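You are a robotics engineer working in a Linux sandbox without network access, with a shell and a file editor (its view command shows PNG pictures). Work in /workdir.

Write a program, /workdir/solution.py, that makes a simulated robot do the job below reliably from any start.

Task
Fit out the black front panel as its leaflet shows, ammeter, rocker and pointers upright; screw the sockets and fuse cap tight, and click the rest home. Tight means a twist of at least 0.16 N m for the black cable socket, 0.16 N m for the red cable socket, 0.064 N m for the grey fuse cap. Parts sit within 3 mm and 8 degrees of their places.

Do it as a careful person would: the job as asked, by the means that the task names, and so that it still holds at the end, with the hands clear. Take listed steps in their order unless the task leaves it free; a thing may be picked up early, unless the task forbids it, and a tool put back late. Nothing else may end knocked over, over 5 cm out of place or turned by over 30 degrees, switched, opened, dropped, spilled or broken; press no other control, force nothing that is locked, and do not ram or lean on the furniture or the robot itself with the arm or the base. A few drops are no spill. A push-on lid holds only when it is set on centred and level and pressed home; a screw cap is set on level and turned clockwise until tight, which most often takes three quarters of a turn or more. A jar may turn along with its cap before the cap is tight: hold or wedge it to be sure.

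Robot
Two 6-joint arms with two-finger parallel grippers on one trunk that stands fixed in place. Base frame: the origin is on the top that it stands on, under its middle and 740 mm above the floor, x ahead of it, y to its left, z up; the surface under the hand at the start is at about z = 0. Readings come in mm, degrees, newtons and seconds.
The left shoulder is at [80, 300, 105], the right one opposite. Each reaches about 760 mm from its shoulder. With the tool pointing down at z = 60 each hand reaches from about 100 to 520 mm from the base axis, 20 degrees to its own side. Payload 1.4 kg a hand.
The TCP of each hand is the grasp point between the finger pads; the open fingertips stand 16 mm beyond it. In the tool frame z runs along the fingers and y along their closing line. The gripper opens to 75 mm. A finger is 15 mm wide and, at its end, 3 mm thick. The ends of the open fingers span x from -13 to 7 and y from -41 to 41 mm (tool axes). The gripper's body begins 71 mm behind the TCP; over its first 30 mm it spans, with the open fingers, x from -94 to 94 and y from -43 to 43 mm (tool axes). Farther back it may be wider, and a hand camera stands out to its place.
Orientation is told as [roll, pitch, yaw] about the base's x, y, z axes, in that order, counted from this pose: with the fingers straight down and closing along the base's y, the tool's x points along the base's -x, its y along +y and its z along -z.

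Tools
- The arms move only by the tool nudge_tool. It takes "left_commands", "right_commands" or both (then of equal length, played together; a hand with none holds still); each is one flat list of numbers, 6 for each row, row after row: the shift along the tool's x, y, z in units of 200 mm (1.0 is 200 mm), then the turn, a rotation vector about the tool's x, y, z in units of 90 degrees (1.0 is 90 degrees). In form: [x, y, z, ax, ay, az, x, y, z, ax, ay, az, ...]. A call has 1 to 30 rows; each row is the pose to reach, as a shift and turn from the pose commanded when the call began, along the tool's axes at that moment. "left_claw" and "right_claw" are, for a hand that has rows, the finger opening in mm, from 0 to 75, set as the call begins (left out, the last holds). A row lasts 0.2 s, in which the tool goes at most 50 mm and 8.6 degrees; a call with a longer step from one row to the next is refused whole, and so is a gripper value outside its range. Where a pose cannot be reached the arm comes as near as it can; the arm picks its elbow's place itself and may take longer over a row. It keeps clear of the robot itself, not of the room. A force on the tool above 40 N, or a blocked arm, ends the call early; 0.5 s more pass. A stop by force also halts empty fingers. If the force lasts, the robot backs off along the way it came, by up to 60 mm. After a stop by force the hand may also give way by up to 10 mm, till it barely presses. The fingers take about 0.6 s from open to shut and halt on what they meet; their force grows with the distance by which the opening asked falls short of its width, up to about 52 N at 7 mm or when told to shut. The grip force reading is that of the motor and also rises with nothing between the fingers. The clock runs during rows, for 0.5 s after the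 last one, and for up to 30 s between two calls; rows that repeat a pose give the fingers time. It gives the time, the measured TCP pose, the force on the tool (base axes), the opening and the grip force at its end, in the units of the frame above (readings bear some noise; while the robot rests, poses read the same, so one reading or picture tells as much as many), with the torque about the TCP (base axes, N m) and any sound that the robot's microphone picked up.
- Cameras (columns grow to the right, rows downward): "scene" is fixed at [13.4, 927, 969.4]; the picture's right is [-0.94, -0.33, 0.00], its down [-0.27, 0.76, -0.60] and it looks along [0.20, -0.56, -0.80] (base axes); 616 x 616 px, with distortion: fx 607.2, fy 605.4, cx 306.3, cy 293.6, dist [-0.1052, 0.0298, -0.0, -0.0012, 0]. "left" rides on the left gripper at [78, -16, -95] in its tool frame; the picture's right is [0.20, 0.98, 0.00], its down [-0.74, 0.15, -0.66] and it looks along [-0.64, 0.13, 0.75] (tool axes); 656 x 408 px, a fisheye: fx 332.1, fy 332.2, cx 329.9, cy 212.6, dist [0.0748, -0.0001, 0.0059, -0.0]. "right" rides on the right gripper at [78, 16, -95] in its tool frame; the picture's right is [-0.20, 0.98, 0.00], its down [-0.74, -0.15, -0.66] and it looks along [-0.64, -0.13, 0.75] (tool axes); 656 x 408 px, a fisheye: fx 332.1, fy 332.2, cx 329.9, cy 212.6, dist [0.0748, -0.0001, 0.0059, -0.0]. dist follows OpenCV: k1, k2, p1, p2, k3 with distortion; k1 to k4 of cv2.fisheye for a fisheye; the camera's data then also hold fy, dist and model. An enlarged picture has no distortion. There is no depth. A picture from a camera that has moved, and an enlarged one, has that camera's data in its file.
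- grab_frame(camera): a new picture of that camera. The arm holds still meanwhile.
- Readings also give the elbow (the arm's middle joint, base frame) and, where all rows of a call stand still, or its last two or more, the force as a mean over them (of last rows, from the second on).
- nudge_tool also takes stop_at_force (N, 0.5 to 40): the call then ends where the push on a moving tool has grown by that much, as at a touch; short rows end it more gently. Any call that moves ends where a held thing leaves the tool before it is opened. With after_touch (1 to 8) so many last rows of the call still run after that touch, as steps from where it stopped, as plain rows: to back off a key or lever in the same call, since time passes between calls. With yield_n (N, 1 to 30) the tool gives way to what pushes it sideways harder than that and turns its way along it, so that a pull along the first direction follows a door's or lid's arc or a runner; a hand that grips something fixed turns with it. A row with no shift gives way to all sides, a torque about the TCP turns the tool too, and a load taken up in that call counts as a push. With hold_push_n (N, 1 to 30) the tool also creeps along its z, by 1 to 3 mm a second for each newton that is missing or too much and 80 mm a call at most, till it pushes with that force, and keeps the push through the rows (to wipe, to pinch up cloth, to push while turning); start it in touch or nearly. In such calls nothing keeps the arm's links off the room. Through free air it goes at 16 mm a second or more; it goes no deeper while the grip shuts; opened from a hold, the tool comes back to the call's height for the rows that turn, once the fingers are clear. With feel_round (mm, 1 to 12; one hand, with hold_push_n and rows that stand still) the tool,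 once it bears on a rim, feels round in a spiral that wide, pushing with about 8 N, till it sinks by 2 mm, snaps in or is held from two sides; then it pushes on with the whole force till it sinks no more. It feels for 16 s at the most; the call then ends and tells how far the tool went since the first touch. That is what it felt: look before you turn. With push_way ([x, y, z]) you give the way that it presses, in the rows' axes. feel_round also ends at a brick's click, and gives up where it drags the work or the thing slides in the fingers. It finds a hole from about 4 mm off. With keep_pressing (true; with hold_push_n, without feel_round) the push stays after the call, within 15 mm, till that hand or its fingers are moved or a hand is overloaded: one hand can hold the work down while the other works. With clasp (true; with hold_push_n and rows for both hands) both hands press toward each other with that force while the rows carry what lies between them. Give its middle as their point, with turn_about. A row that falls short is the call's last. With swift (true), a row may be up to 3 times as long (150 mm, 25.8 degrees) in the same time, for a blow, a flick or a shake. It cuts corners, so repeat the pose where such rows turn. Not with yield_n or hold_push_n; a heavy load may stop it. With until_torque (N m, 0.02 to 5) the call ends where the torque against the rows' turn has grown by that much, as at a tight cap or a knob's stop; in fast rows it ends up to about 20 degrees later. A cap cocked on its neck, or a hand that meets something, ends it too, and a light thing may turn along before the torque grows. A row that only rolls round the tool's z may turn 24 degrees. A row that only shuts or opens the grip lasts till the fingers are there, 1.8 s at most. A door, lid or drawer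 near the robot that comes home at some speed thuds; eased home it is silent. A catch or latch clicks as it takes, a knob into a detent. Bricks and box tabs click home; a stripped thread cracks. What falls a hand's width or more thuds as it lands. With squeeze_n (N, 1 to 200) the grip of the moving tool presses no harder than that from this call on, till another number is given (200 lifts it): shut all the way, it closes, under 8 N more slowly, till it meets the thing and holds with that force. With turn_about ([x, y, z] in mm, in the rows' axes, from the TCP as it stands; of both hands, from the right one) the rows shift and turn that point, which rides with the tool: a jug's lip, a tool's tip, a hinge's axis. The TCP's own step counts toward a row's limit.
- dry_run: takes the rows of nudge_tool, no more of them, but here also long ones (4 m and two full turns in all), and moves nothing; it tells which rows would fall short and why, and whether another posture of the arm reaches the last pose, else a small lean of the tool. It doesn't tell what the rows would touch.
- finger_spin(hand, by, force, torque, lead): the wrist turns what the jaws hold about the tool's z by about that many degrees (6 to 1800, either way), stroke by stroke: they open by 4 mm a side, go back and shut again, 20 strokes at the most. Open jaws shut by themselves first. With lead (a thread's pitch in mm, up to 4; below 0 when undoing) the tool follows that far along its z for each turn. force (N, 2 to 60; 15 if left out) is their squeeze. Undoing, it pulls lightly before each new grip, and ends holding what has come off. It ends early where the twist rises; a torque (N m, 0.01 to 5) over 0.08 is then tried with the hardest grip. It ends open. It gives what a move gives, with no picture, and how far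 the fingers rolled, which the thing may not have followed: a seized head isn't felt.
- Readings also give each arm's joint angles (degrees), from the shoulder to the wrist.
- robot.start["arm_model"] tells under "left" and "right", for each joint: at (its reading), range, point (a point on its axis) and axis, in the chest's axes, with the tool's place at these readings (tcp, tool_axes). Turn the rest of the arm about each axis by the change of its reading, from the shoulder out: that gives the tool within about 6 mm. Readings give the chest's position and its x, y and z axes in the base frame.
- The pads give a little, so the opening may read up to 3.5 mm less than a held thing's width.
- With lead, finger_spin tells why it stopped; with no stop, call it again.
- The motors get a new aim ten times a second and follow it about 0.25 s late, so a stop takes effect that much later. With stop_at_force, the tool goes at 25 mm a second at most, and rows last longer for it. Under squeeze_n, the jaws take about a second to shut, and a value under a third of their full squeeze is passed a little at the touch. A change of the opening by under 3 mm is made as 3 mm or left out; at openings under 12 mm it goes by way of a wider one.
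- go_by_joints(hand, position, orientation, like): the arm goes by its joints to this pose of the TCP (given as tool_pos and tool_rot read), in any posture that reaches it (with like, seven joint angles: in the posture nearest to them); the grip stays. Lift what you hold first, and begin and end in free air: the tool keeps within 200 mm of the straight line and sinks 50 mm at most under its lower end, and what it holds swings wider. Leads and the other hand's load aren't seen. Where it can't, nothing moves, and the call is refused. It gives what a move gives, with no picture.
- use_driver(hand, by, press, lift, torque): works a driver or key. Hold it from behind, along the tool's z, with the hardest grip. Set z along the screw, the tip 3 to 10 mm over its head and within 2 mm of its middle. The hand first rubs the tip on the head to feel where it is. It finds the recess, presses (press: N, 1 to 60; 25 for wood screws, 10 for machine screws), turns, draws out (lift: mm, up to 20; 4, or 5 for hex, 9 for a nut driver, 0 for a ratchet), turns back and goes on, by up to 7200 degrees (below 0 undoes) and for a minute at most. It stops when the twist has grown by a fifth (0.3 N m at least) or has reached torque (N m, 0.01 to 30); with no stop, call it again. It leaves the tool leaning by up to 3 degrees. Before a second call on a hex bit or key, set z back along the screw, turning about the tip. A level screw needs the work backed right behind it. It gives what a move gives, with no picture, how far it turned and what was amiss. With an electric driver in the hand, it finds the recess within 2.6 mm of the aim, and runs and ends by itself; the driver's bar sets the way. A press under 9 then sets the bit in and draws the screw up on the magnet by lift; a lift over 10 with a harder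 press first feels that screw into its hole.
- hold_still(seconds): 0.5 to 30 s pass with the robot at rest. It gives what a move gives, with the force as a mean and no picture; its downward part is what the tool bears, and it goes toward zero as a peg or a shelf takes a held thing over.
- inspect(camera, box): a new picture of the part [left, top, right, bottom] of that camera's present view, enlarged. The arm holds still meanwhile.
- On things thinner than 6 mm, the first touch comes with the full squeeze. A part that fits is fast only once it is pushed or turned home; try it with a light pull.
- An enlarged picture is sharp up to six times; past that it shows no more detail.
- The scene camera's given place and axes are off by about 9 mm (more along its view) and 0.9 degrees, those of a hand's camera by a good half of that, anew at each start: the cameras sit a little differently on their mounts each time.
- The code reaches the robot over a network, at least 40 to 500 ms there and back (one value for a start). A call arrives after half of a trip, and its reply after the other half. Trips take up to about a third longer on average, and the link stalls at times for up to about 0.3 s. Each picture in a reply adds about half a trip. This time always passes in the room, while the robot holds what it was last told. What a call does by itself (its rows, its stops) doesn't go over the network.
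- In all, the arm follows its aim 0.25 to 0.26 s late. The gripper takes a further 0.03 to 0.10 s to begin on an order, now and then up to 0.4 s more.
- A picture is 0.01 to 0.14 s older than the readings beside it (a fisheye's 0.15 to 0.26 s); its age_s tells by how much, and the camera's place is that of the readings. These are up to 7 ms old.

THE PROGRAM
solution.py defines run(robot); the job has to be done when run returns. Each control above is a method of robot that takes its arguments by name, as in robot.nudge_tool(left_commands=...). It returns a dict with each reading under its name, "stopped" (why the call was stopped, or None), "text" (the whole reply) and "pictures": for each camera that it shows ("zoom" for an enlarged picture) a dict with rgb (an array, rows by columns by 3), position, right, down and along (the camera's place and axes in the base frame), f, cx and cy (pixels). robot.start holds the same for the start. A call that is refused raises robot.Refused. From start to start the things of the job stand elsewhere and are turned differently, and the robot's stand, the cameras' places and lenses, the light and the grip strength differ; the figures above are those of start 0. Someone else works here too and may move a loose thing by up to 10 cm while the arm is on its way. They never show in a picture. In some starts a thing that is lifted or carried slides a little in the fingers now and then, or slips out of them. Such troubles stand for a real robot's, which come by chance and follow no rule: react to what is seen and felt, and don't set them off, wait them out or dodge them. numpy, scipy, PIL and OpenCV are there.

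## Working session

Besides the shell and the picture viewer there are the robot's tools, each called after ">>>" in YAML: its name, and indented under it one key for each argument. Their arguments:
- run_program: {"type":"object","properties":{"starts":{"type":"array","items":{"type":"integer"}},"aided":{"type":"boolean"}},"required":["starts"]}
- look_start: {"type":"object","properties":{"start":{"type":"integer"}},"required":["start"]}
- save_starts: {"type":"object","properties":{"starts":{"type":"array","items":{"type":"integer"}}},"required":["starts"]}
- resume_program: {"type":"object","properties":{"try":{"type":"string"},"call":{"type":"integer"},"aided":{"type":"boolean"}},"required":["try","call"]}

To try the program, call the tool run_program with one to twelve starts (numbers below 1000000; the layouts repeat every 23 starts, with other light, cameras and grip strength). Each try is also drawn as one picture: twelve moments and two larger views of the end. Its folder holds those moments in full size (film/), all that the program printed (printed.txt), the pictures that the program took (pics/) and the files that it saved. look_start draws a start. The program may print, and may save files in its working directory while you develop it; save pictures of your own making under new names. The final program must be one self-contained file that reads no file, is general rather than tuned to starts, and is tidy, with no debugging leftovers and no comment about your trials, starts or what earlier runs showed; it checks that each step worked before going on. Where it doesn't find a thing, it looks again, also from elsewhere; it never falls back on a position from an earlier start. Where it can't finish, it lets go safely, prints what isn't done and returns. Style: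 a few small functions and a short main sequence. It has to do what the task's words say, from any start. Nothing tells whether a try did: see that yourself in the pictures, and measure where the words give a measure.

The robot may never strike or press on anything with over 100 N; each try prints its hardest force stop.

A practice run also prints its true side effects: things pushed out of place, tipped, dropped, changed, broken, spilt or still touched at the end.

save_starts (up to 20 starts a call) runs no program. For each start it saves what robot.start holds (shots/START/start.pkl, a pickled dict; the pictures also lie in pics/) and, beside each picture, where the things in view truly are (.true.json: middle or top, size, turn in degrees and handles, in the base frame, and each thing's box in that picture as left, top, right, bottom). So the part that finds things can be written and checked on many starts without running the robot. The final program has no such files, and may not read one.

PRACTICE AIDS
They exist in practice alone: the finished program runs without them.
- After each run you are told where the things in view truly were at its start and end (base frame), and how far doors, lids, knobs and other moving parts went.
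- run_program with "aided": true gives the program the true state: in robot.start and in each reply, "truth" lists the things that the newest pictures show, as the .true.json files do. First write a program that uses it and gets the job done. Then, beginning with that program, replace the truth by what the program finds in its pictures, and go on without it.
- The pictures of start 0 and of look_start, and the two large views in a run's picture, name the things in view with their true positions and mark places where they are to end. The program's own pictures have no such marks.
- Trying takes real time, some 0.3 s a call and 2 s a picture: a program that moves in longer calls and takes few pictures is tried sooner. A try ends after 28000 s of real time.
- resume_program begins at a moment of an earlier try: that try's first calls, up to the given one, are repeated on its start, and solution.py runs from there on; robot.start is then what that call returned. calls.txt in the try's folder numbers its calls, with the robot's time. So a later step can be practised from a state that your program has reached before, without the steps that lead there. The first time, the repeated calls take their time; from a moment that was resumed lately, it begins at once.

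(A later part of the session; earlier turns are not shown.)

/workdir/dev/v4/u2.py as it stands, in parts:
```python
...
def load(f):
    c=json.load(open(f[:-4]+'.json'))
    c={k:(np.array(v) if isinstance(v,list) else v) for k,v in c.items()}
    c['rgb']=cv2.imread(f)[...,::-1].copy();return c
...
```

```bash
cd /workdir; cat > tmp/sc.py <<'E'
import pickle,sys,re,numpy as np
run,name,a,b=sys.argv[1],sys.argv[2],int(sys.argv[3]),int(sys.argv[4]);o=[]
for n,nm,k,r in pickle.load(open(f'/workdir/runs/{run}/calls.pkl','rb')):
    if not a<=n<=b or nm!='nudge_tool': continue
    t=r.get('truth') or []
    if isinstance(t,dict): t=[x for v in t.values() for x in (v['things'] if isinstance(v,dict) else v)]
    x=next((x for x in t if x['name']==name),None)
    big=len(k['left_commands'])>60 or r['stopped'] or k.get('left_claw') is not None
    if big or len(sys.argv)>5: o.append(f"#{n} rows {len(k['left_commands'])//6} yaw {r['left_tool_rot'][2]:.0f} z {r['left_tool_pos'][2]} w {r['left_width']} g {r['left_grip_force']:.0f} Tz {r['left_torque'][2]} | {x and (x['centre'][2],x['yaw'],x['tilt'])} {(r['stopped'] or '')[10:60]}")
print('\n'.join(o))
E
python3 tmp/sc.py 026_start21 "red cable socket" 380 640 | head -70; python3 - <<'E'
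import pickle
for n,nm,k,r in pickle.load(open(f'/workdir/runs/026_start21/calls.pkl','rb')):
    if n==423: print(r['text']); print([x for x in (r['truth'] if isinstance(r['truth'],list) else r['truth'].items())][:3])
E
```

```text
#382 rows 3 yaw -46 z 73.4 w 46.6 g 0 Tz -0.03 | (55.0, -37.0, 0) 
#413 rows 26 yaw 79 z 124.8 w 46.6 g 0 Tz -0.01 | (55.0, -37.0, 0) 
#416 rows 3 yaw 80 z 75.5 w 34.9 g 33 Tz 0.02 | (55.0, -37.0, 0) 
#417 rows 29 yaw -144 z 71.1 w 34.9 g 32 Tz 0.09 | (53.0, 99.0, 0) 
#419 rows 3 yaw -144 z 71.2 w 47.8 g 0 Tz 0.0 | (53.0, 99.0, 0) 
#420 rows 29 yaw 79 z 74.3 w 47.8 g 0 Tz -0.03 | (53.0, 99.0, 0) 
#422 rows 3 yaw 80 z 76.6 w 32.3 g 32 Tz -0.05 | (53.0, 99.0, 0) 
#423 rows 29 yaw -47 z 72.0 w 32.5 g 32 Tz -0.1 | (53.0, -28.0, 0)  row 19 (left hand): the torque grew by the amount
#424 rows 3 yaw -47 z 72.0 w 32.1 g 53 Tz -0.04 | (53.0, -28.0, 0) 
#442 rows 3 yaw -70 z 72.0 w 47.3 g 0 Tz -0.05 | (53.0, -50.0, 0) 
#443 rows 19 yaw 80 z 77.4 w 47.3 g 0 Tz -0.09 | (53.0, -50.0, 0) 
#445 rows 3 yaw 80 z 76.6 w 32.5 g 35 Tz 0.03 | (53.0, -50.0, 0) 
#446 rows 29 yaw -90 z 71.4 w 32.5 g 35 Tz -0.09 | (52.0, 139.0, 0)  row 23 (left hand): the torque grew by the amount
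#447 rows 3 yaw -90 z 71.4 w 32.3 g 53 Tz -0.01 | (52.0, 139.0, 0) 
#465 rows 3 yaw -114 z 71.3 w 47.3 g 0 Tz -0.01 | (51.0, 115.0, 0) 
#466 rows 25 yaw 80 z 76.9 w 47.3 g 0 Tz -0.04 | (51.0, 115.0, 0) 
#468 rows 3 yaw 80 z 76.6 w 33.0 g 32 Tz 0.03 | (51.0, 115.0, 0) 
#469 rows 29 yaw -142 z 71.7 w 32.5 g 28 Tz 0.31 | (51.0, -36.0, 0) 
#471 rows 3 yaw -142 z 71.8 w 47.3 g 0 Tz -0.01 | (51.0, -36.0, 0) 
#472 rows 29 yaw 79 z 75.8 w 47.3 g 0 Tz -0.07 | (51.0, -36.0, 0) 
#474 rows 3 yaw 80 z 76.6 w 33.0 g 36 Tz -0.04 | (51.0, -36.0, 0) 
#475 rows 29 yaw -142 z 70.8 w 32.5 g 28 Tz 0.44 | (51.0, -36.0, 0) 
#477 rows 3 yaw -142 z 70.5 w 47.3 g 0 Tz 0.02 | (51.0, -36.0, 0) 
#478 rows 29 yaw 80 z 76.3 w 47.3 g 0 Tz -0.04 | (51.0, -36.0, 0) 
#480 rows 3 yaw 80 z 76.1 w 33.0 g 32 Tz -0.02 | (51.0, -36.0, 0) 
#481 rows 29 yaw -142 z 70.8 w 32.1 g 30 Tz 0.43 | (51.0, -36.0, 0) 
#483 rows 3 yaw -141 z 71.1 w 47.1 g 0 Tz 0.02 | (51.0, -36.0, 0) 
#484 rows 29 yaw 80 z 76.0 w 47.1 g 0 Tz -0.04 | (51.0, -36.0, 0) 
#487 rows 3 yaw 80 z 76.4 w 33.0 g 32 Tz 0.03 | (51.0, -36.0, 0) 
#488 rows 29 yaw -142 z 70.8 w 32.5 g 28 Tz 0.38 | (51.0, -36.0, 0) 
#490 rows 3 yaw -142 z 71.1 w 47.3 g 0 Tz -0.04 | (51.0, -36.0, 0) 
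#491 rows 29 yaw 79 z 77.7 w 47.3 g 0 Tz -0.05 | (51.0, -36.0, 0) 
#493 rows 3 yaw 80 z 77.7 w 59.3 g 0 Tz -0.02 | (51.0, -36.0, 0) 
#495 rows 23 yaw -32 z 132.9 w 75.0 g 0 Tz 0.03 | (51.0, -36.0, 0) 
#497 rows 3 yaw -32 z 132.8 w 75.0 g 0 Tz 0.03 | (51.0, -36.0, 0) 
#528 rows 23 yaw 79 z 122.5 w 46.9 g 0 Tz -0.02 | (51.0, -36.0, 0) 
#531 rows 3 yaw 80 z 76.2 w 33.0 g 32 Tz 0.01 | (51.0, -36.0, 0) 
#532 rows 29 yaw -92 z 69.5 w 0.0 g 41 Tz 0.0 | (51.0, -36.0, 0)  row 23 (left hand): the held thing left the tool;
#533 rows 3 yaw -92 z 70.0 w 12.1 g 0 Tz 0.03 | (51.0, -36.0, 0) 
#564 rows 30 yaw 68 z 147.1 w 46.9 g 0 Tz -0.07 | (51.0, -36.0, 0) 
#565 rows 4 yaw 80 z 122.5 w 46.9 g 0 Tz -0.02 | (51.0, -36.0, 0) 
#568 rows 3 yaw 80 z 75.7 w 33.0 g 32 Tz 0.02 | (51.0, -36.0, 0) 
#569 rows 29 yaw -40 z 70.7 w 0.0 g 42 Tz -0.01 | (51.0, -36.0, 0)  row 17 (left hand): the held thing left the tool;
#570 rows 3 yaw -40 z 70.7 w 12.1 g 0 Tz 0.0 | (51.0, -36.0, 0) 
#601 rows 26 yaw 79 z 125.6 w 46.9 g 0 Tz 0.02 | (51.0, -36.0, 0) 
#604 rows 3 yaw 80 z 76.7 w 33.0 g 32 Tz -0.03 | (51.0, -36.0, 0) 
#605 rows 29 yaw -136 z 69.1 w 0.0 g 41 Tz 0.01 | (51.0, -36.0, 0)  row 28 (left hand): the held thing left the tool;
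#606 rows 3 yaw -136 z 69.3 w 12.1 g 0 Tz 0.02 | (51.0, -36.0, 0) 
#637 rows 30 yaw 19 z 147.9 w 46.9 g 0 Tz -0.05 | (51.0, -36.0, 0) 
#638 rows 13 yaw 80 z 121.1 w 46.9 g 0 Tz -0.02 | (51.0, -36.0, 0) 
clock: 803.8
left_tool_pos: [248.8, 183.0, 72.0]
left_tool_rot: [-1.8, -2.3, -47.0]
left_ft_force: [0.0, -0.1, 1.0]
left_torque: [-0.09, 0.45, -0.1]
left_width: 32.5
left_grip_force: 32.2
left_joint angles: [32.9, -2.0, 0.0, 118.4, 61.8, 87.7, -14.1]
left_elbow: [68.9, 294.1, 368.9]
right_tool_pos: [396.8, -296.5, 122.2]
right_tool_rot: [0.2, 1.3, -0.1]
right_ft_force: [-1.1, -0.4, -0.7]
right_torque: [-0.03, 0.01, -0.01]
right_width: 75.0
right_grip_force: 0.0
right_joint angles: [0.4, 25.8, 0.0, 73.7, 81.8, 89.8, 0.5]
right_elbow: [194.9, -298.9, 343.1]
left joints allow a turn about the tool's z of: [110.0, -140.0]
chest position: [0.0, 0.1, 105.1]
chest axes: [[1.0, 0.0, 0.0], [0.0, 1.0, 0.0], [0.0, 0.0, 1.0]]
stopped in row 19 (left hand): the torque grew by the amount asked; the commanded pose is now the measured one
[{'name': 'panel fuse', 'centre': [174.0, 149.0, 19.0], 'size': [10.0, 10.0, 38.0], 'yaw': -2.0, 'tilt': 0, 'foot_top_z': [0.0, 38.0]}, {'name': 'ammeter', 'centre': [393.0, 295.0, 46.0], 'size': [52.0, 52.0, 35.0], 'yaw': -90.0, 'tilt': 0, 'foot_top_z': [28.0, 63.0]}, {'name': 'mains rocker', 'centre': [327.0, 188.0, 49.0], 'size': [24.0, 32.0, 34.0], 'yaw': -89.0, 'tilt': 0, 'foot_top_z': [32.0, 66.0]}]
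```

```bash
cd /workdir; cat > tmp/sc2.py <<'E'
import pickle,sys,re,glob,numpy as np
for run in sorted(glob.glob(f'/workdir/runs/{sys.argv[1]}_start*')):
    C=pickle.load(open(run+'/calls.pkl','rb'));log=open(run+'/log.txt').read()
    marks=[(m.group(1),int((re.findall(r'#(\d+)',log[:m.start()]) or [0])[-1])) for m in re.finditer('===== (.*)',log)]+[('',9999)]
    for (nm,a),(_,b) in zip(marks,marks[1:]):
        name={'black socket':'black cable socket','red socket':'red cable socket','fuse cap':'grey fuse cap'}.get(nm)
        if not name: continue
        o=[];last=None
        for n,f,k,r in C:
            if not a<n<=b or f!='nudge_tool': continue
            x=next((x for x in r.get('truth') or [] if x['name']==name),None)
            if not x: continue
            cur=np.array([x['yaw'],r['left_tool_rot'][2]])
            if 'until_torque' in k and last is not None:
                d=(last-cur)%360;slip=(d[1]-d[0]+180)%360-180
                s=r['stopped'] or ''
                o.append(f"{d[1]:.0f}{'/s%d'%slip if abs(slip)>6 else ''}:{r['left_torque'][2]}{'T' if 'torque' in s else 'L' if s else ''}")
            last=cur;z=x['centre'][2]
        sn=[round(float(m.split()[-1]),2) for m in re.findall('snug.*',log[log.index('===== '+nm):].split('\n',1)[1].split('=====')[0])]
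        print(run[-7:],nm[:5],' '.join(o[:13]),'snug',sn,z)
E
python3 tmp/sc2.py 026
```

```text
_start0 black  snug [] 17.0
_start0 red s  snug [] 17.0
_start0 fuse   snug [] 17.0
_start1 black 49:-0.09T 190:-0.1T 223:0.08 28:-0.09T 19:-0.12T 220/s106:0.67 220/s-139:0.73 40/s39:-0.18T snug [0.52] 51.0
_start1 red s 49:-0.08T 10:-0.06T 129:0.02 194:-0.05T 223:0.06 220/s81:0.56 125/s123:0.34 125/s28:0.35 224/s129:-0.02L 99/s98:0.03L 124/s124:0.32 221/s123:0.53 221/s-139:0.41 snug [] 51.0
_start1 fuse  1:-0.04T 199:-0.03T 224:-0.02T 223/s163:0.29 222/s-137:0.3 169/s171:0.05L 222/s-140:0.27 182/s-176:-0.03T snug [0.41] 68.0
start10 black  snug [] 68.0
start10 red s  snug [] 68.0
start10 fuse   snug [] 68.0
start11 black 224:0.05 59:-0.1T 224:0.06 222/s34:0.56 225/s-134:0.0L 224/s-135:0.12 22/s26:-0.25T snug [0.44] 51.0
start11 red s 223:0.0T 20:-0.04T 99:-0.05T 7:-0.06T 66:-0.04T 133:-0.07T 57:-0.21T snug [0.55] 51.0
start11 fuse  11:-0.05T 59:-0.05T 189:-0.04T 33:-0.06T 14:-0.08T 222/s116:0.32 222/s-138:0.36 222/s-138:0.31 138/s137:0.04L 222/s-138:0.26 222/s-137:0.3 222/s-138:0.28 222/s-138:0.31 snug [0.35] 68.0
start12 black 224:0.07 70:-0.04T 20:-0.08T 146:-0.1T 222/s33:0.51 121/s121:0.01L 219/s-141:0.02L 46/s46:-0.27T snug [0.46] 51.0
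start12 red s 218:-0.02T 182:-0.05T 32:-0.05T 22:-0.1T 222/s22:0.51 220/s-141:0.73 7/s7:-0.23T snug [0.49] 51.0
start12 fuse  223:0.0T 73:-0.06T 42:-0.06T 222/s55:0.26 222/s-137:-0.07T 222/s-138:0.24 23/s26:-0.12T snug [0.32] 68.0
start13 black 25:-0.08T 224:0.07 100:-0.1T 202:-0.04T 37:-0.05T 226/s-175:0.02L 28/s29:-0.23T snug [0.54] 51.0
start13 red s 182:-0.06T 160:-0.03T 224:0.03 220/s111:0.75 79/s79:0.02L 43/s45:-0.3T snug [0.46] 51.0
start13 fuse  31:-0.05T 224:0.04 38:-0.03T 222/s20:0.3 222/s-137:0.22 125/s126:0.04L 223/s-138:0.18 17/s18:-0.11T snug [0.57] 68.0
start19 black 174:-0.05T 224:-0.02T 223:0.04 209/s135:0.0L 221/s-139:0.44 222/s-138:0.39 15/s13:-0.19T snug [0.65] 51.0
start19 red s 10:-0.05T 212:-0.08T 76:-0.08T 80:-0.07T 6:-0.08T 10:-0.02T 32:-0.1T 220/s65:0.54 8/s13:-0.33T snug [0.65] 51.0
start19 fuse  223:0.02 26:-0.04T 183:-0.05T 223/s158:0.18 223/s-137:0.19 111/s114:-0.02L 223/s-140:0.13 222/s-137:0.17 223/s-137:0.13 225/s-134:0.0L 222/s-138:0.19 222/s-137:0.17 223/s-137:0.17 snug [0.37] 68.0
_start2 black 2:-0.05T 52:-0.04T 212:-0.04T 188:-0.09T 57:-0.09T 210/s120:-0.03L 219/s-141:0.67 106/s106:-0.02L 36/s34:-0.15T snug [0.44] 51.0
_start2 red s 164:-0.05T 184:-0.07T 201:-0.04T 177/s78:0.0L 60/s60:-0.05T snug [0.42] 51.0
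_start2 fuse  83:-0.04T 223:-0.07T 22:-0.07T 68:-0.08T 221/s144:0.49 222/s-138:0.4 221/s-138:0.42 222/s-138:0.33 222/s-138:0.45 222/s-138:0.36 222/s-138:0.43 222/s-138:0.43 221/s-138:0.27 snug [0.39] 68.0
start20 black 36:-0.07T 11:-0.08T 224:0.09 17:-0.03T 62:-0.06T 14:-0.05T 24:-0.04T 13:-0.08T 4:-0.05T 52:-0.07T 32:-0.13T snug [0.43] 51.0
start20 red s 12:-0.04T 8:-0.03T 40:-0.06T 40:-0.08T 54:-0.08T 170:-0.05T 224:0.06 33:-0.31T snug [0.47] 51.0
start20 fuse  223:0.06 1:0.01T 223:0.04 222/s155:0.31 222/s-138:0.29 222/s-137:0.22 73/s76:-0.12T snug [0.45] 68.0
start21 black 222:-0.02T 54:-0.1T 27:-0.03T 224:0.08 221/s75:0.63 44/s48:-0.34T snug [0.66] 51.0
start21 red s 224:0.09 127:-0.1T 170:-0.09T 222/s71:0.31 222/s-138:0.44 221/s-138:0.43 222/s-138:0.38 173/s172:0.0L 120/s119:-0.01L 216/s-144:0.01L 196/s-163:-0.01L 142/s142:-0.01L 202/s-157:0.0L snug [] 51.0
start21 fuse  224:0.06 185:-0.05T 223/s116:0.19 212/s-148:-0.01L 222/s-137:0.19 28/s29:-0.09T snug [0.5] 68.0
_start4 black 11:-0.08T 150:-0.12T 224:0.06 223:0.08 10:-0.05T 30:-0.19T snug [0.61] 51.0
_start4 red s 223:0.05 223:0.04 70:-0.09T 221/s42:0.57 80/s80:0.0L 39/s40:-0.15T snug [0.48] 51.0
_start4 fuse  40:-0.02T 16:-0.01T 56:-0.07T 164:-0.08T 32:-0.03T 3:-0.07T 222/s133:0.4 222/s-137:0.33 222/s-138:0.3 222/s-137:0.36 222/s-138:0.34 32/s33:-0.07T snug [0.44] 68.0
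_start8 black 223:-0.05T 223:0.09 224:0.05 24:-0.14T 108/s107:-0.04L 213/s-148:0.0L 219/s-140:0.61 220/s-140:0.64 220/s-140:0.64 2/s6:-0.27T snug [0.6] 51.0
_start8 red s 156:-0.03T 180:-0.05T 223:0.06 220/s105:0.49 225/s-133:0.02L 220/s-141:0.68 108/s107:-0.05L 220/s-139:0.63 26/s27:-0.27T snug [0.55] 51.0
_start8 fuse  31:-0.05T 1:-0.08T 45:-0.06T 11:-0.04T 69:-0.08T 223:0.1 42:-0.11T snug [0.28] 68.0
```

```bash
cd /workdir; ls; ls dev tmp; wc -l dev/*.py; cat dev/build.sh
```

```text
dev
log.txt
pics
runs
shots
solution.py
start0
tmp
dev:
arm.py
bench.py
blob.py
blob.sh
build.sh
e1.py
e10.py
e11.py
e12.py
e13.py
e14.py
e2.py
e3.py
e4.py
e5.py
e6.py
e7.py
e8.py
e9.py
geo.py
ins.sh
job.py
kin.py
kin0.py
lg.sh
lib0.py
ls.sh
main.py
match.py
models.py
mont.py
panel.py
parts.py
plan.py
t1.py
t2.py
t3.py
t4.py
t5.py
tail.py
u2.py
util.py
v1
v2
v3
v4
vis.py

tmp:
a.png
a.txt
a_010_start0.png
a_010_start29.png
a_010_start6.png
b.png
b.txt
c1.py
c2.py
d1.py
d2.py
d3.py
e.py
ed.py
f1.py
f2.py
f3.py
f4.py
f5.py
f6.py
f_13_123.png
f_13_151.png
f_13_191.png
f_13_218.png
f_13_269.png
f_13_52.png
f_13_80.png
f_16_101.png
f_16_154.png
f_16_196.png
f_16_218.png
f_16_242.png
f_16_75.png
f_21_135.png
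f_21_160.png
f_21_199.png
f_21_224.png
f_21_249.png
f_21_71.png
f_21_96.png
f_5_144.png
f_5_184.png
f_5_209.png
f_5_233.png
f_5_69.png
f_5_94.png
f_9_100.png
f_9_126.png
f_9_178.png
f_9_218.png
f_9_242.png
f_9_54.png
fit_blueknob.png
fit_cap.png
fit_fuse.png
fit_lens.png
fit_redknob.png
fit_rocker.png
fit_socket.png
fitdata.pkl
i1.py
i2.py
i3.py
l1.py
layouts.pkl
log.txt
m.png
m0.png
m12.png
m18.png
m6.png
mont.py
o1.txt
o2.txt
p1.py
p2.py
p3.py
p4.py
p5.py
pan.pkl
panel_009_start29.png
panel_009_start6.png
pic.py
pnp_010_start0.pkl
pnp_010_start29.pkl
pnp_010_start6.pkl
probe.pkl
ps.py
q1.py
q2.py
q3.py
q4.py
q5.py
q6.py
q7.py
q8.py
r1.py
rows.py
s1.py
s2.py
sc.py
sc2.py
tr.py
v1.py
z.png
   187 dev/arm.py
   221 dev/bench.py
     1 dev/blob.py
    16 dev/e1.py
    71 dev/e10.py
    65 dev/e11.py
    16 dev/e12.py
    28 dev/e13.py
    44 dev/e14.py
    19 dev/e2.py
     9 dev/e3.py
    29 dev/e4.py
    25 dev/e5.py
    12 dev/e6.py
    32 dev/e7.py
    13 dev/e8.py
    17 dev/e9.py
    53 dev/geo.py
   273 dev/job.py
    87 dev/kin.py
    19 dev/kin0.py
    73 dev/lib0.py
    12 dev/main.py
    91 dev/match.py
    31 dev/models.py
    12 dev/mont.py
    52 dev/panel.py
    91 dev/parts.py
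   299 dev/plan.py
     5 dev/t1.py
    64 dev/t2.py
    18 dev/t3.py
    43 dev/t4.py
    17 dev/t5.py
    52 dev/tail.py
    80 dev/u2.py
    21 dev/util.py
   213 dev/vis.py
  2411 total
#!/bin/bash
# build.sh parts... -> solution.py
cd /workdir/dev; for f in "$@"; do cat $f.py; echo; echo; done > ../solution.py
```

```bash
cd /workdir; cat dev/geo.py dev/kin.py dev/arm.py
```

```text
import re
from contextlib import suppress
from dataclasses import dataclass
from itertools import groupby, product

import cv2
import numpy as np
from numpy.linalg import inv, norm
from scipy.ndimage import gaussian_filter1d, grey_opening
from scipy.optimize import least_squares
from scipy.spatial import ConvexHull
from scipy.spatial.transform import Rotation

# ---------------------------------------------------------------- poses (4x4, mm, degrees)


def shift(x=0.0, y=0.0, z=0.0):
    T = np.eye(4)
    T[:3, 3] = x, y, z
    return T


def turn(x=0.0, y=0.0, z=0.0):
    T = np.eye(4)
    T[:3, :3] = cv2.Rodrigues(np.radians([float(x), y, z]))[0]
    return T


def motion(v):
    return shift(*v[:3]) @ turn(*v[3:])


def upright(x, y, yaw, z=0.0):
    return shift(x, y, z) @ turn(z=yaw)


def six(T):
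    """The shift and rotation vector of a pose; the inverse of motion()."""
    return np.r_[T[:3, 3], Rotation.from_matrix(T[:3, :3]).as_rotvec(degrees=True)]


def apply(T, points):
    return np.asarray(points, float) @ T[:3, :3].T + T[:3, 3]


def heading(v):
    return np.degrees(np.arctan2(v[1], v[0]))


def wrap(angle):
    return (angle + 180) % 360 - 180


# ---------------------------------------------------------------- the left arm's kinematics

FOOT = np.array([60.0, 300.0, 105.0])
# Each joint: its offset from the joint before, its axis, its reading in the straight posture.
JOINTS = [(FOOT, (0, 0, -1), 0), ((20, 0, 0), (0, 1, 0), 0), ((0, 0, 264), (0, 1, 0), 90),
          ((245, 0, 60), (0, 1, 0), 0), ((74, 0, 0), (0, 0, 1), 90), ((0, 0, 0), (-1, 0, 0), 0)]
LOWEST, HIGHEST = np.array([-148, -88, 2, -88, 2, -118]), np.array([173, 118, 175, 88, 178, 118])
STIFFNESS = np.array([80, 80, 80, 10, 10, 10])  # N m per radian
TOOL = shift(166.3, 0, -44) @ turn(y=90)
DOWN = turn(y=180)


def links(q):
    frames, T = [], np.eye(4)
    for (offset, axis, straight), angle in zip(JOINTS, q):
        T = T @ shift(*offset) @ turn(*np.multiply(axis, angle - straight))
        frames.append(T)
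    return frames


def tool_at(q):
    return links(q)[-1] @ TOOL


def joints_for(T):
    """The joint angles for a tool pose (elbow up); NaN where it is out of reach."""
    wrist = (T @ inv(TOOL))[:3, 3] - FOOT
    swing = heading(wrist)
    wrist, z = apply(turn(z=-swing), [wrist, T[:3, 2]])
    pitch = np.radians(90 + wrap(heading((z[0], -z[2])) - 90))
    out, up = wrist[0] - 20 - 74 * np.cos(pitch), wrist[2] + 74 * np.sin(pitch)
    span = np.hypot(out, up)
    cosine = (span ** 2 + 264 ** 2 - 245 ** 2 - 60 ** 2) / (2 * span * 264)
    if abs(cosine) > 1:
        return np.full(6, np.nan)
    lean = np.arctan2(out, up) - np.arccos(cosine)
    fore = np.arctan2(264 * np.cos(lean) - up, out - 264 * np.sin(lean)) + np.arctan2(60, 245)
    q = np.r_[-swing, np.degrees([lean, fore - lean + np.pi / 2, pitch - fore, np.arccos(-z[1])]), 0]
    q[5] = -heading((inv(tool_at(q)) @ T)[:3, 0])
    return q


def slack_of(q):
    """Degrees to the nearest joint limit."""
    return np.nan_to_num(np.minimum(q - LOWEST, HIGHEST - q).min(), nan=-90)


def loads(q):
    """The torque of gravity on each joint, in N m."""
    frames = links(q)
    masses = [(mass, apply(T, centre)) for T, mass, centre in zip(
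        frames, (0, 1.3, 0.9, 0.46, 0.35, 0.55),
        ((0, 0, 0), (0, 0, 132), (122, 0, 54), (55, 0, 54), (35, 0, 0), (75, 0, 0)))]
    torques = []
    for k, (T, (_, axis, _)) in enumerate(zip(frames, JOINTS)):
        lever = sum(mass * (centre - T[:3, 3]) for mass, centre in masses[k:])
        axis = T[:3, :3] @ axis
        torques.append(0.00981 * (axis[1] * lever[0] - axis[0] * lever[1]))
    return np.array(torques)


def pushing(T, point, force):
    """The aim that makes the soft arm, held at pose T, push on a point with a force."""
    q = joints_for(T)
    torques = [frame[:3, :3] @ axis @ np.cross(point - frame[:3, 3], force) / 1000
               for frame, (_, axis, _) in zip(links(q), JOINTS)]
    return tool_at(q + np.degrees(torques / STIFFNESS))


def downward(position, yaw, tilt=0.0):
    """A tool pose with the fingers down; tilt leans them away from the camera's side."""
    return shift(*position) @ turn(z=yaw) @ turn(y=-tilt) @ DOWN


def read_tool(reply):
    T = shift(*reply["left_tool_pos"])
    T[:3, :3] = Rotation.from_euler("xyz", reply["left_tool_rot"], degrees=True).as_matrix()
    return T @ DOWN


def read_camera(picture):
    T = shift(*picture["position"])
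    axes = np.array([picture["right"], picture["down"], picture["along"]], float).T
    T[:3, :3] = Rotation.from_matrix(axes).as_matrix()
    return T


# ---------------------------------------------------------------- the arm

# What the readings miss: joint offsets (6), sag (4), the camera's seat (6), the foot's seat (3).
USUAL_ERRORS = np.r_[np.zeros(6), 0.04, 0.04, 0.55, 0.4, np.zeros(9)]
ERROR_SPREADS = np.r_[0.01, 0.5, 0.5, 3, 3, 3, 0.04, 0.04, 0.25, 0.25,
                      6, 6, 6, 0.3, 0.3, 0.3, 2, 0.3, 0.3]
CAMERA = np.array([78, -16, -95])
CRUISE = 140
ROW = np.array([200, 200, 200, 90, 90, 90])


class Mishap(Exception):
    """A step did not go as it should."""


class Lost(Mishap):
    """A thing is nowhere to be seen."""


def bend(q, errors):
    return errors[:6] + np.r_[0, errors[6:10], 0] * loads(q)


def footing(errors):
    return motion([0, 0, *errors[16:], 0])


def true_tool(read, errors):
    q = joints_for(read)
    return footing(errors) @ tool_at(q + bend(q, errors))


def line(a, b, step=45.0, angle=7.5, least=0):
    """Poses from a (left out) straight to b."""
    v = six(inv(a) @ b)
    n = int(max(norm(v[:3]) / step, norm(v[3:]) / angle, least)) + 1
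    return [a @ motion(v * k / n) for k in range(1, n + 1)]


def path(stops, *steps):
    return [T for a, b in zip(stops, stops[1:]) for T in line(a, b, *steps)]


def raised(T, fence=np.inf):
    """The joint angles of a pose at cruising height, over T or as near as reach and a fence allow."""
    up = shift(z=max(CRUISE - T[2, 3], 0)) @ T
    out = np.r_[T[:2, 3] - FOOT[:2], 0]
    for share in np.linspace(0, 1, 11):
        pose = shift(*out * share * (300 / norm(out) - 1)) @ up
        q = joints_for(pose)
        if 30 < q[2] < 150 and pose[0, 3] < fence and (norm(out) > 200 or share > 0.35):
            break
    return np.clip(q, LOWEST + 5, HIGHEST - 5)


def gaze(target, distance, lean=0, side=0, spin=0):
    """A tool pose with the target in the camera's clear view, nearer or leaning more if need be."""
    for nearer, more in np.ndindex(12, 8):
        T = shift(*target) @ turn(z=heading(target - FOOT)) @ turn(y=-lean - 3 * more)
        aim = CAMERA + max(distance - 12 * nearer, 170) * np.array([-0.4, 0.1, 0.91])
        T = T @ turn(x=side) @ turn(z=spin) @ DOWN @ shift(*-aim)
        q = joints_for(T)
        if slack_of(q) > 5 and q[1] > -48 and q[2] > 20:
            return T
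    return tool_at(raised(downward(target, heading(target - FOOT))))


class Arm:
    """The left arm, addressed by where its fingers truly are."""

    def __init__(self, robot):
        self.robot, self.errors, self.sightings, self.snaps = robot, USUAL_ERRORS, [], 0
        self.fence = np.inf  # the hand cruises on the near side of this x
        self.lens = robot.start["pictures"]["left"]
        self.mount = inv(read_tool(robot.start)) @ read_camera(self.lens)
        self.heed(robot.start)

    def heed(self, reply):
        self.reply, self.width = reply, reply["left_width"]
        self.read = self.sent = read_tool(reply)
        self.snaps += len(re.findall("heard:.*(?:snap|click)", reply["text"]))
        return reply

    @property
    def pose(self):
        return true_tool(self.read, self.errors)

    @property
    def aim(self):
        """Where the tool would be if nothing held it up."""
        return true_tool(self.sent, self.errors)

    @property
    def camera(self):
        return self.pose @ self.mount @ motion(self.errors[10:16])

    def orders(self, poses):
        """The poses to ask for so that the tool truly gets to the given ones."""
        joints = [joints_for(inv(footing(self.errors)) @ T) for T in poses]
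        joints = [np.clip(q - bend(q, self.errors), LOWEST + 1, HIGHEST - 1) for q in joints]
        return [tool_at(q) for q in joints if np.isfinite(q).all()]

    def rows(self, orders):
        return np.ravel([six(inv(self.sent) @ T) / ROW for T in orders]).tolist()

    def follow(self, poses, touching=False, **options):
        """Runs through poses and tells whether it stopped early, as asked.

        In touch the soft arm lags behind its aim, which is then kept."""
        orders = self.orders(poses)
        while orders:
            steps = path([self.sent, *orders], 49, 8.5)
            steps, orders = steps[:30], steps[30:]
            try:
                stop = self.heed(self.robot.nudge_tool(left_commands=self.rows(steps), **options))["stopped"]
            except self.robot.Refused as refusal:
                raise Mishap(refusal) from refusal
            if stop and "asked" in stop:
                return True
            if stop:
                raise Mishap(stop)
            if touching:
                self.sent = steps[-1]
        return False

    def slide(self, *stops, step=5, **options):
        """Goes slowly through poses, in touch with something."""
        self.follow(path([self.aim, *stops], step, 3) + [stops[-1]], True, **options)

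    def grip(self, opening, **options):
        self.follow([self.aim] * 3, True, left_claw=float(min(opening, 75)), **options)

    def move(self, goal, within=np.inf):
        """Goes straight to a pose, then trims what the soft joints leave over."""
        lag = np.eye(4)
        for limit in (16, 10, 5):
            swing = np.nan_to_num(abs(joints_for(goal) - joints_for(self.aim))[:3]).max()
            self.follow(line(self.aim, goal, 25, least=int(swing / 3)) + [goal])
            gap, lag = norm(self.pose[:3, 3] - goal[:3, 3]), inv(self.pose) @ goal @ lag
            if gap < within:
                return
            if gap > limit:
                self.sent = self.read @ lag
                raise Mishap("the hand is held up")

    def travel(self, goal, **options):
        """Goes up to cruising height, across and down to a pose."""
        start, end = raised(self.aim, self.fence), raised(goal, self.fence)
        across = map(tool_at, np.linspace(start, end, int(abs(end - start).max() / 5) + 2))
        self.follow(path([self.aim, *across, goal]) + [goal], **options)

    def can_reach(self, *poses):
        """Asks the robot about a way down through poses near its own body, where it would stop short."""
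        if all(norm(T[:2, 3] - FOOT[:2]) > 230 and norm(T[:2, 3]) > 260 for T in poses):
            return True
        orders = self.orders([tool_at(raised(poses[0], self.fence)), *poses])
        text = self.robot.dry_run(left_commands=self.rows(orders))["text"]
        return len(orders) > len(poses) and not re.search("row [2-9]", text)

    def look(self, target=None, radius=45):
        """The hand camera's whole view, or an enlarged one of a ball round the target."""
        if target is None:
            picture = self.robot.grab_frame(camera="left")["pictures"]["left"]
        else:
            point, size = apply(inv(self.camera), target), np.array(self.lens["rgb"].shape[1::-1])
            half = np.clip(self.lens["f"] * radius / norm(point), 55, 200)
            middle = np.clip(to_pixels(self.lens, point), half, size - half)
            box = [int(v) for v in (*(middle - half), *(middle + half))]
            picture = self.robot.inspect(camera="left", box=box)["pictures"]["zoom"]
        self.read = read_camera(picture) @ inv(self.mount)
        fingers = [(FINGERS[side], self.pose @ shift(y=side * self.width / 2)) for side in FINGERS]
        return View(picture, self.camera, fingers)

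    def calibrate(self, panel):
        """Fits the arm's errors to all sightings of the panel and returns the panel's pose."""
        def misfit(x):
            errors, back = x[3:], inv(upright(*x[:3], PANEL_TOP))
            mount = self.mount @ motion(errors[10:16])
            gaps = [six(inv(seen) @ back @ true_tool(read, errors) @ mount)
                    for read, seen in self.sightings]
            return np.r_[np.ravel(np.array(gaps) / (0.6, 0.6, 0.5, 0.15, 0.15, 0.15)),
                         (errors - USUAL_ERRORS) / ERROR_SPREADS]

        start = np.r_[panel[:2, 3], heading(panel[:, 0]), self.errors]
        x = least_squares(misfit, start, loss="soft_l1", ftol=1e-4).x
        self.errors = x[3:]
        return upright(*x[:3], PANEL_TOP)
```

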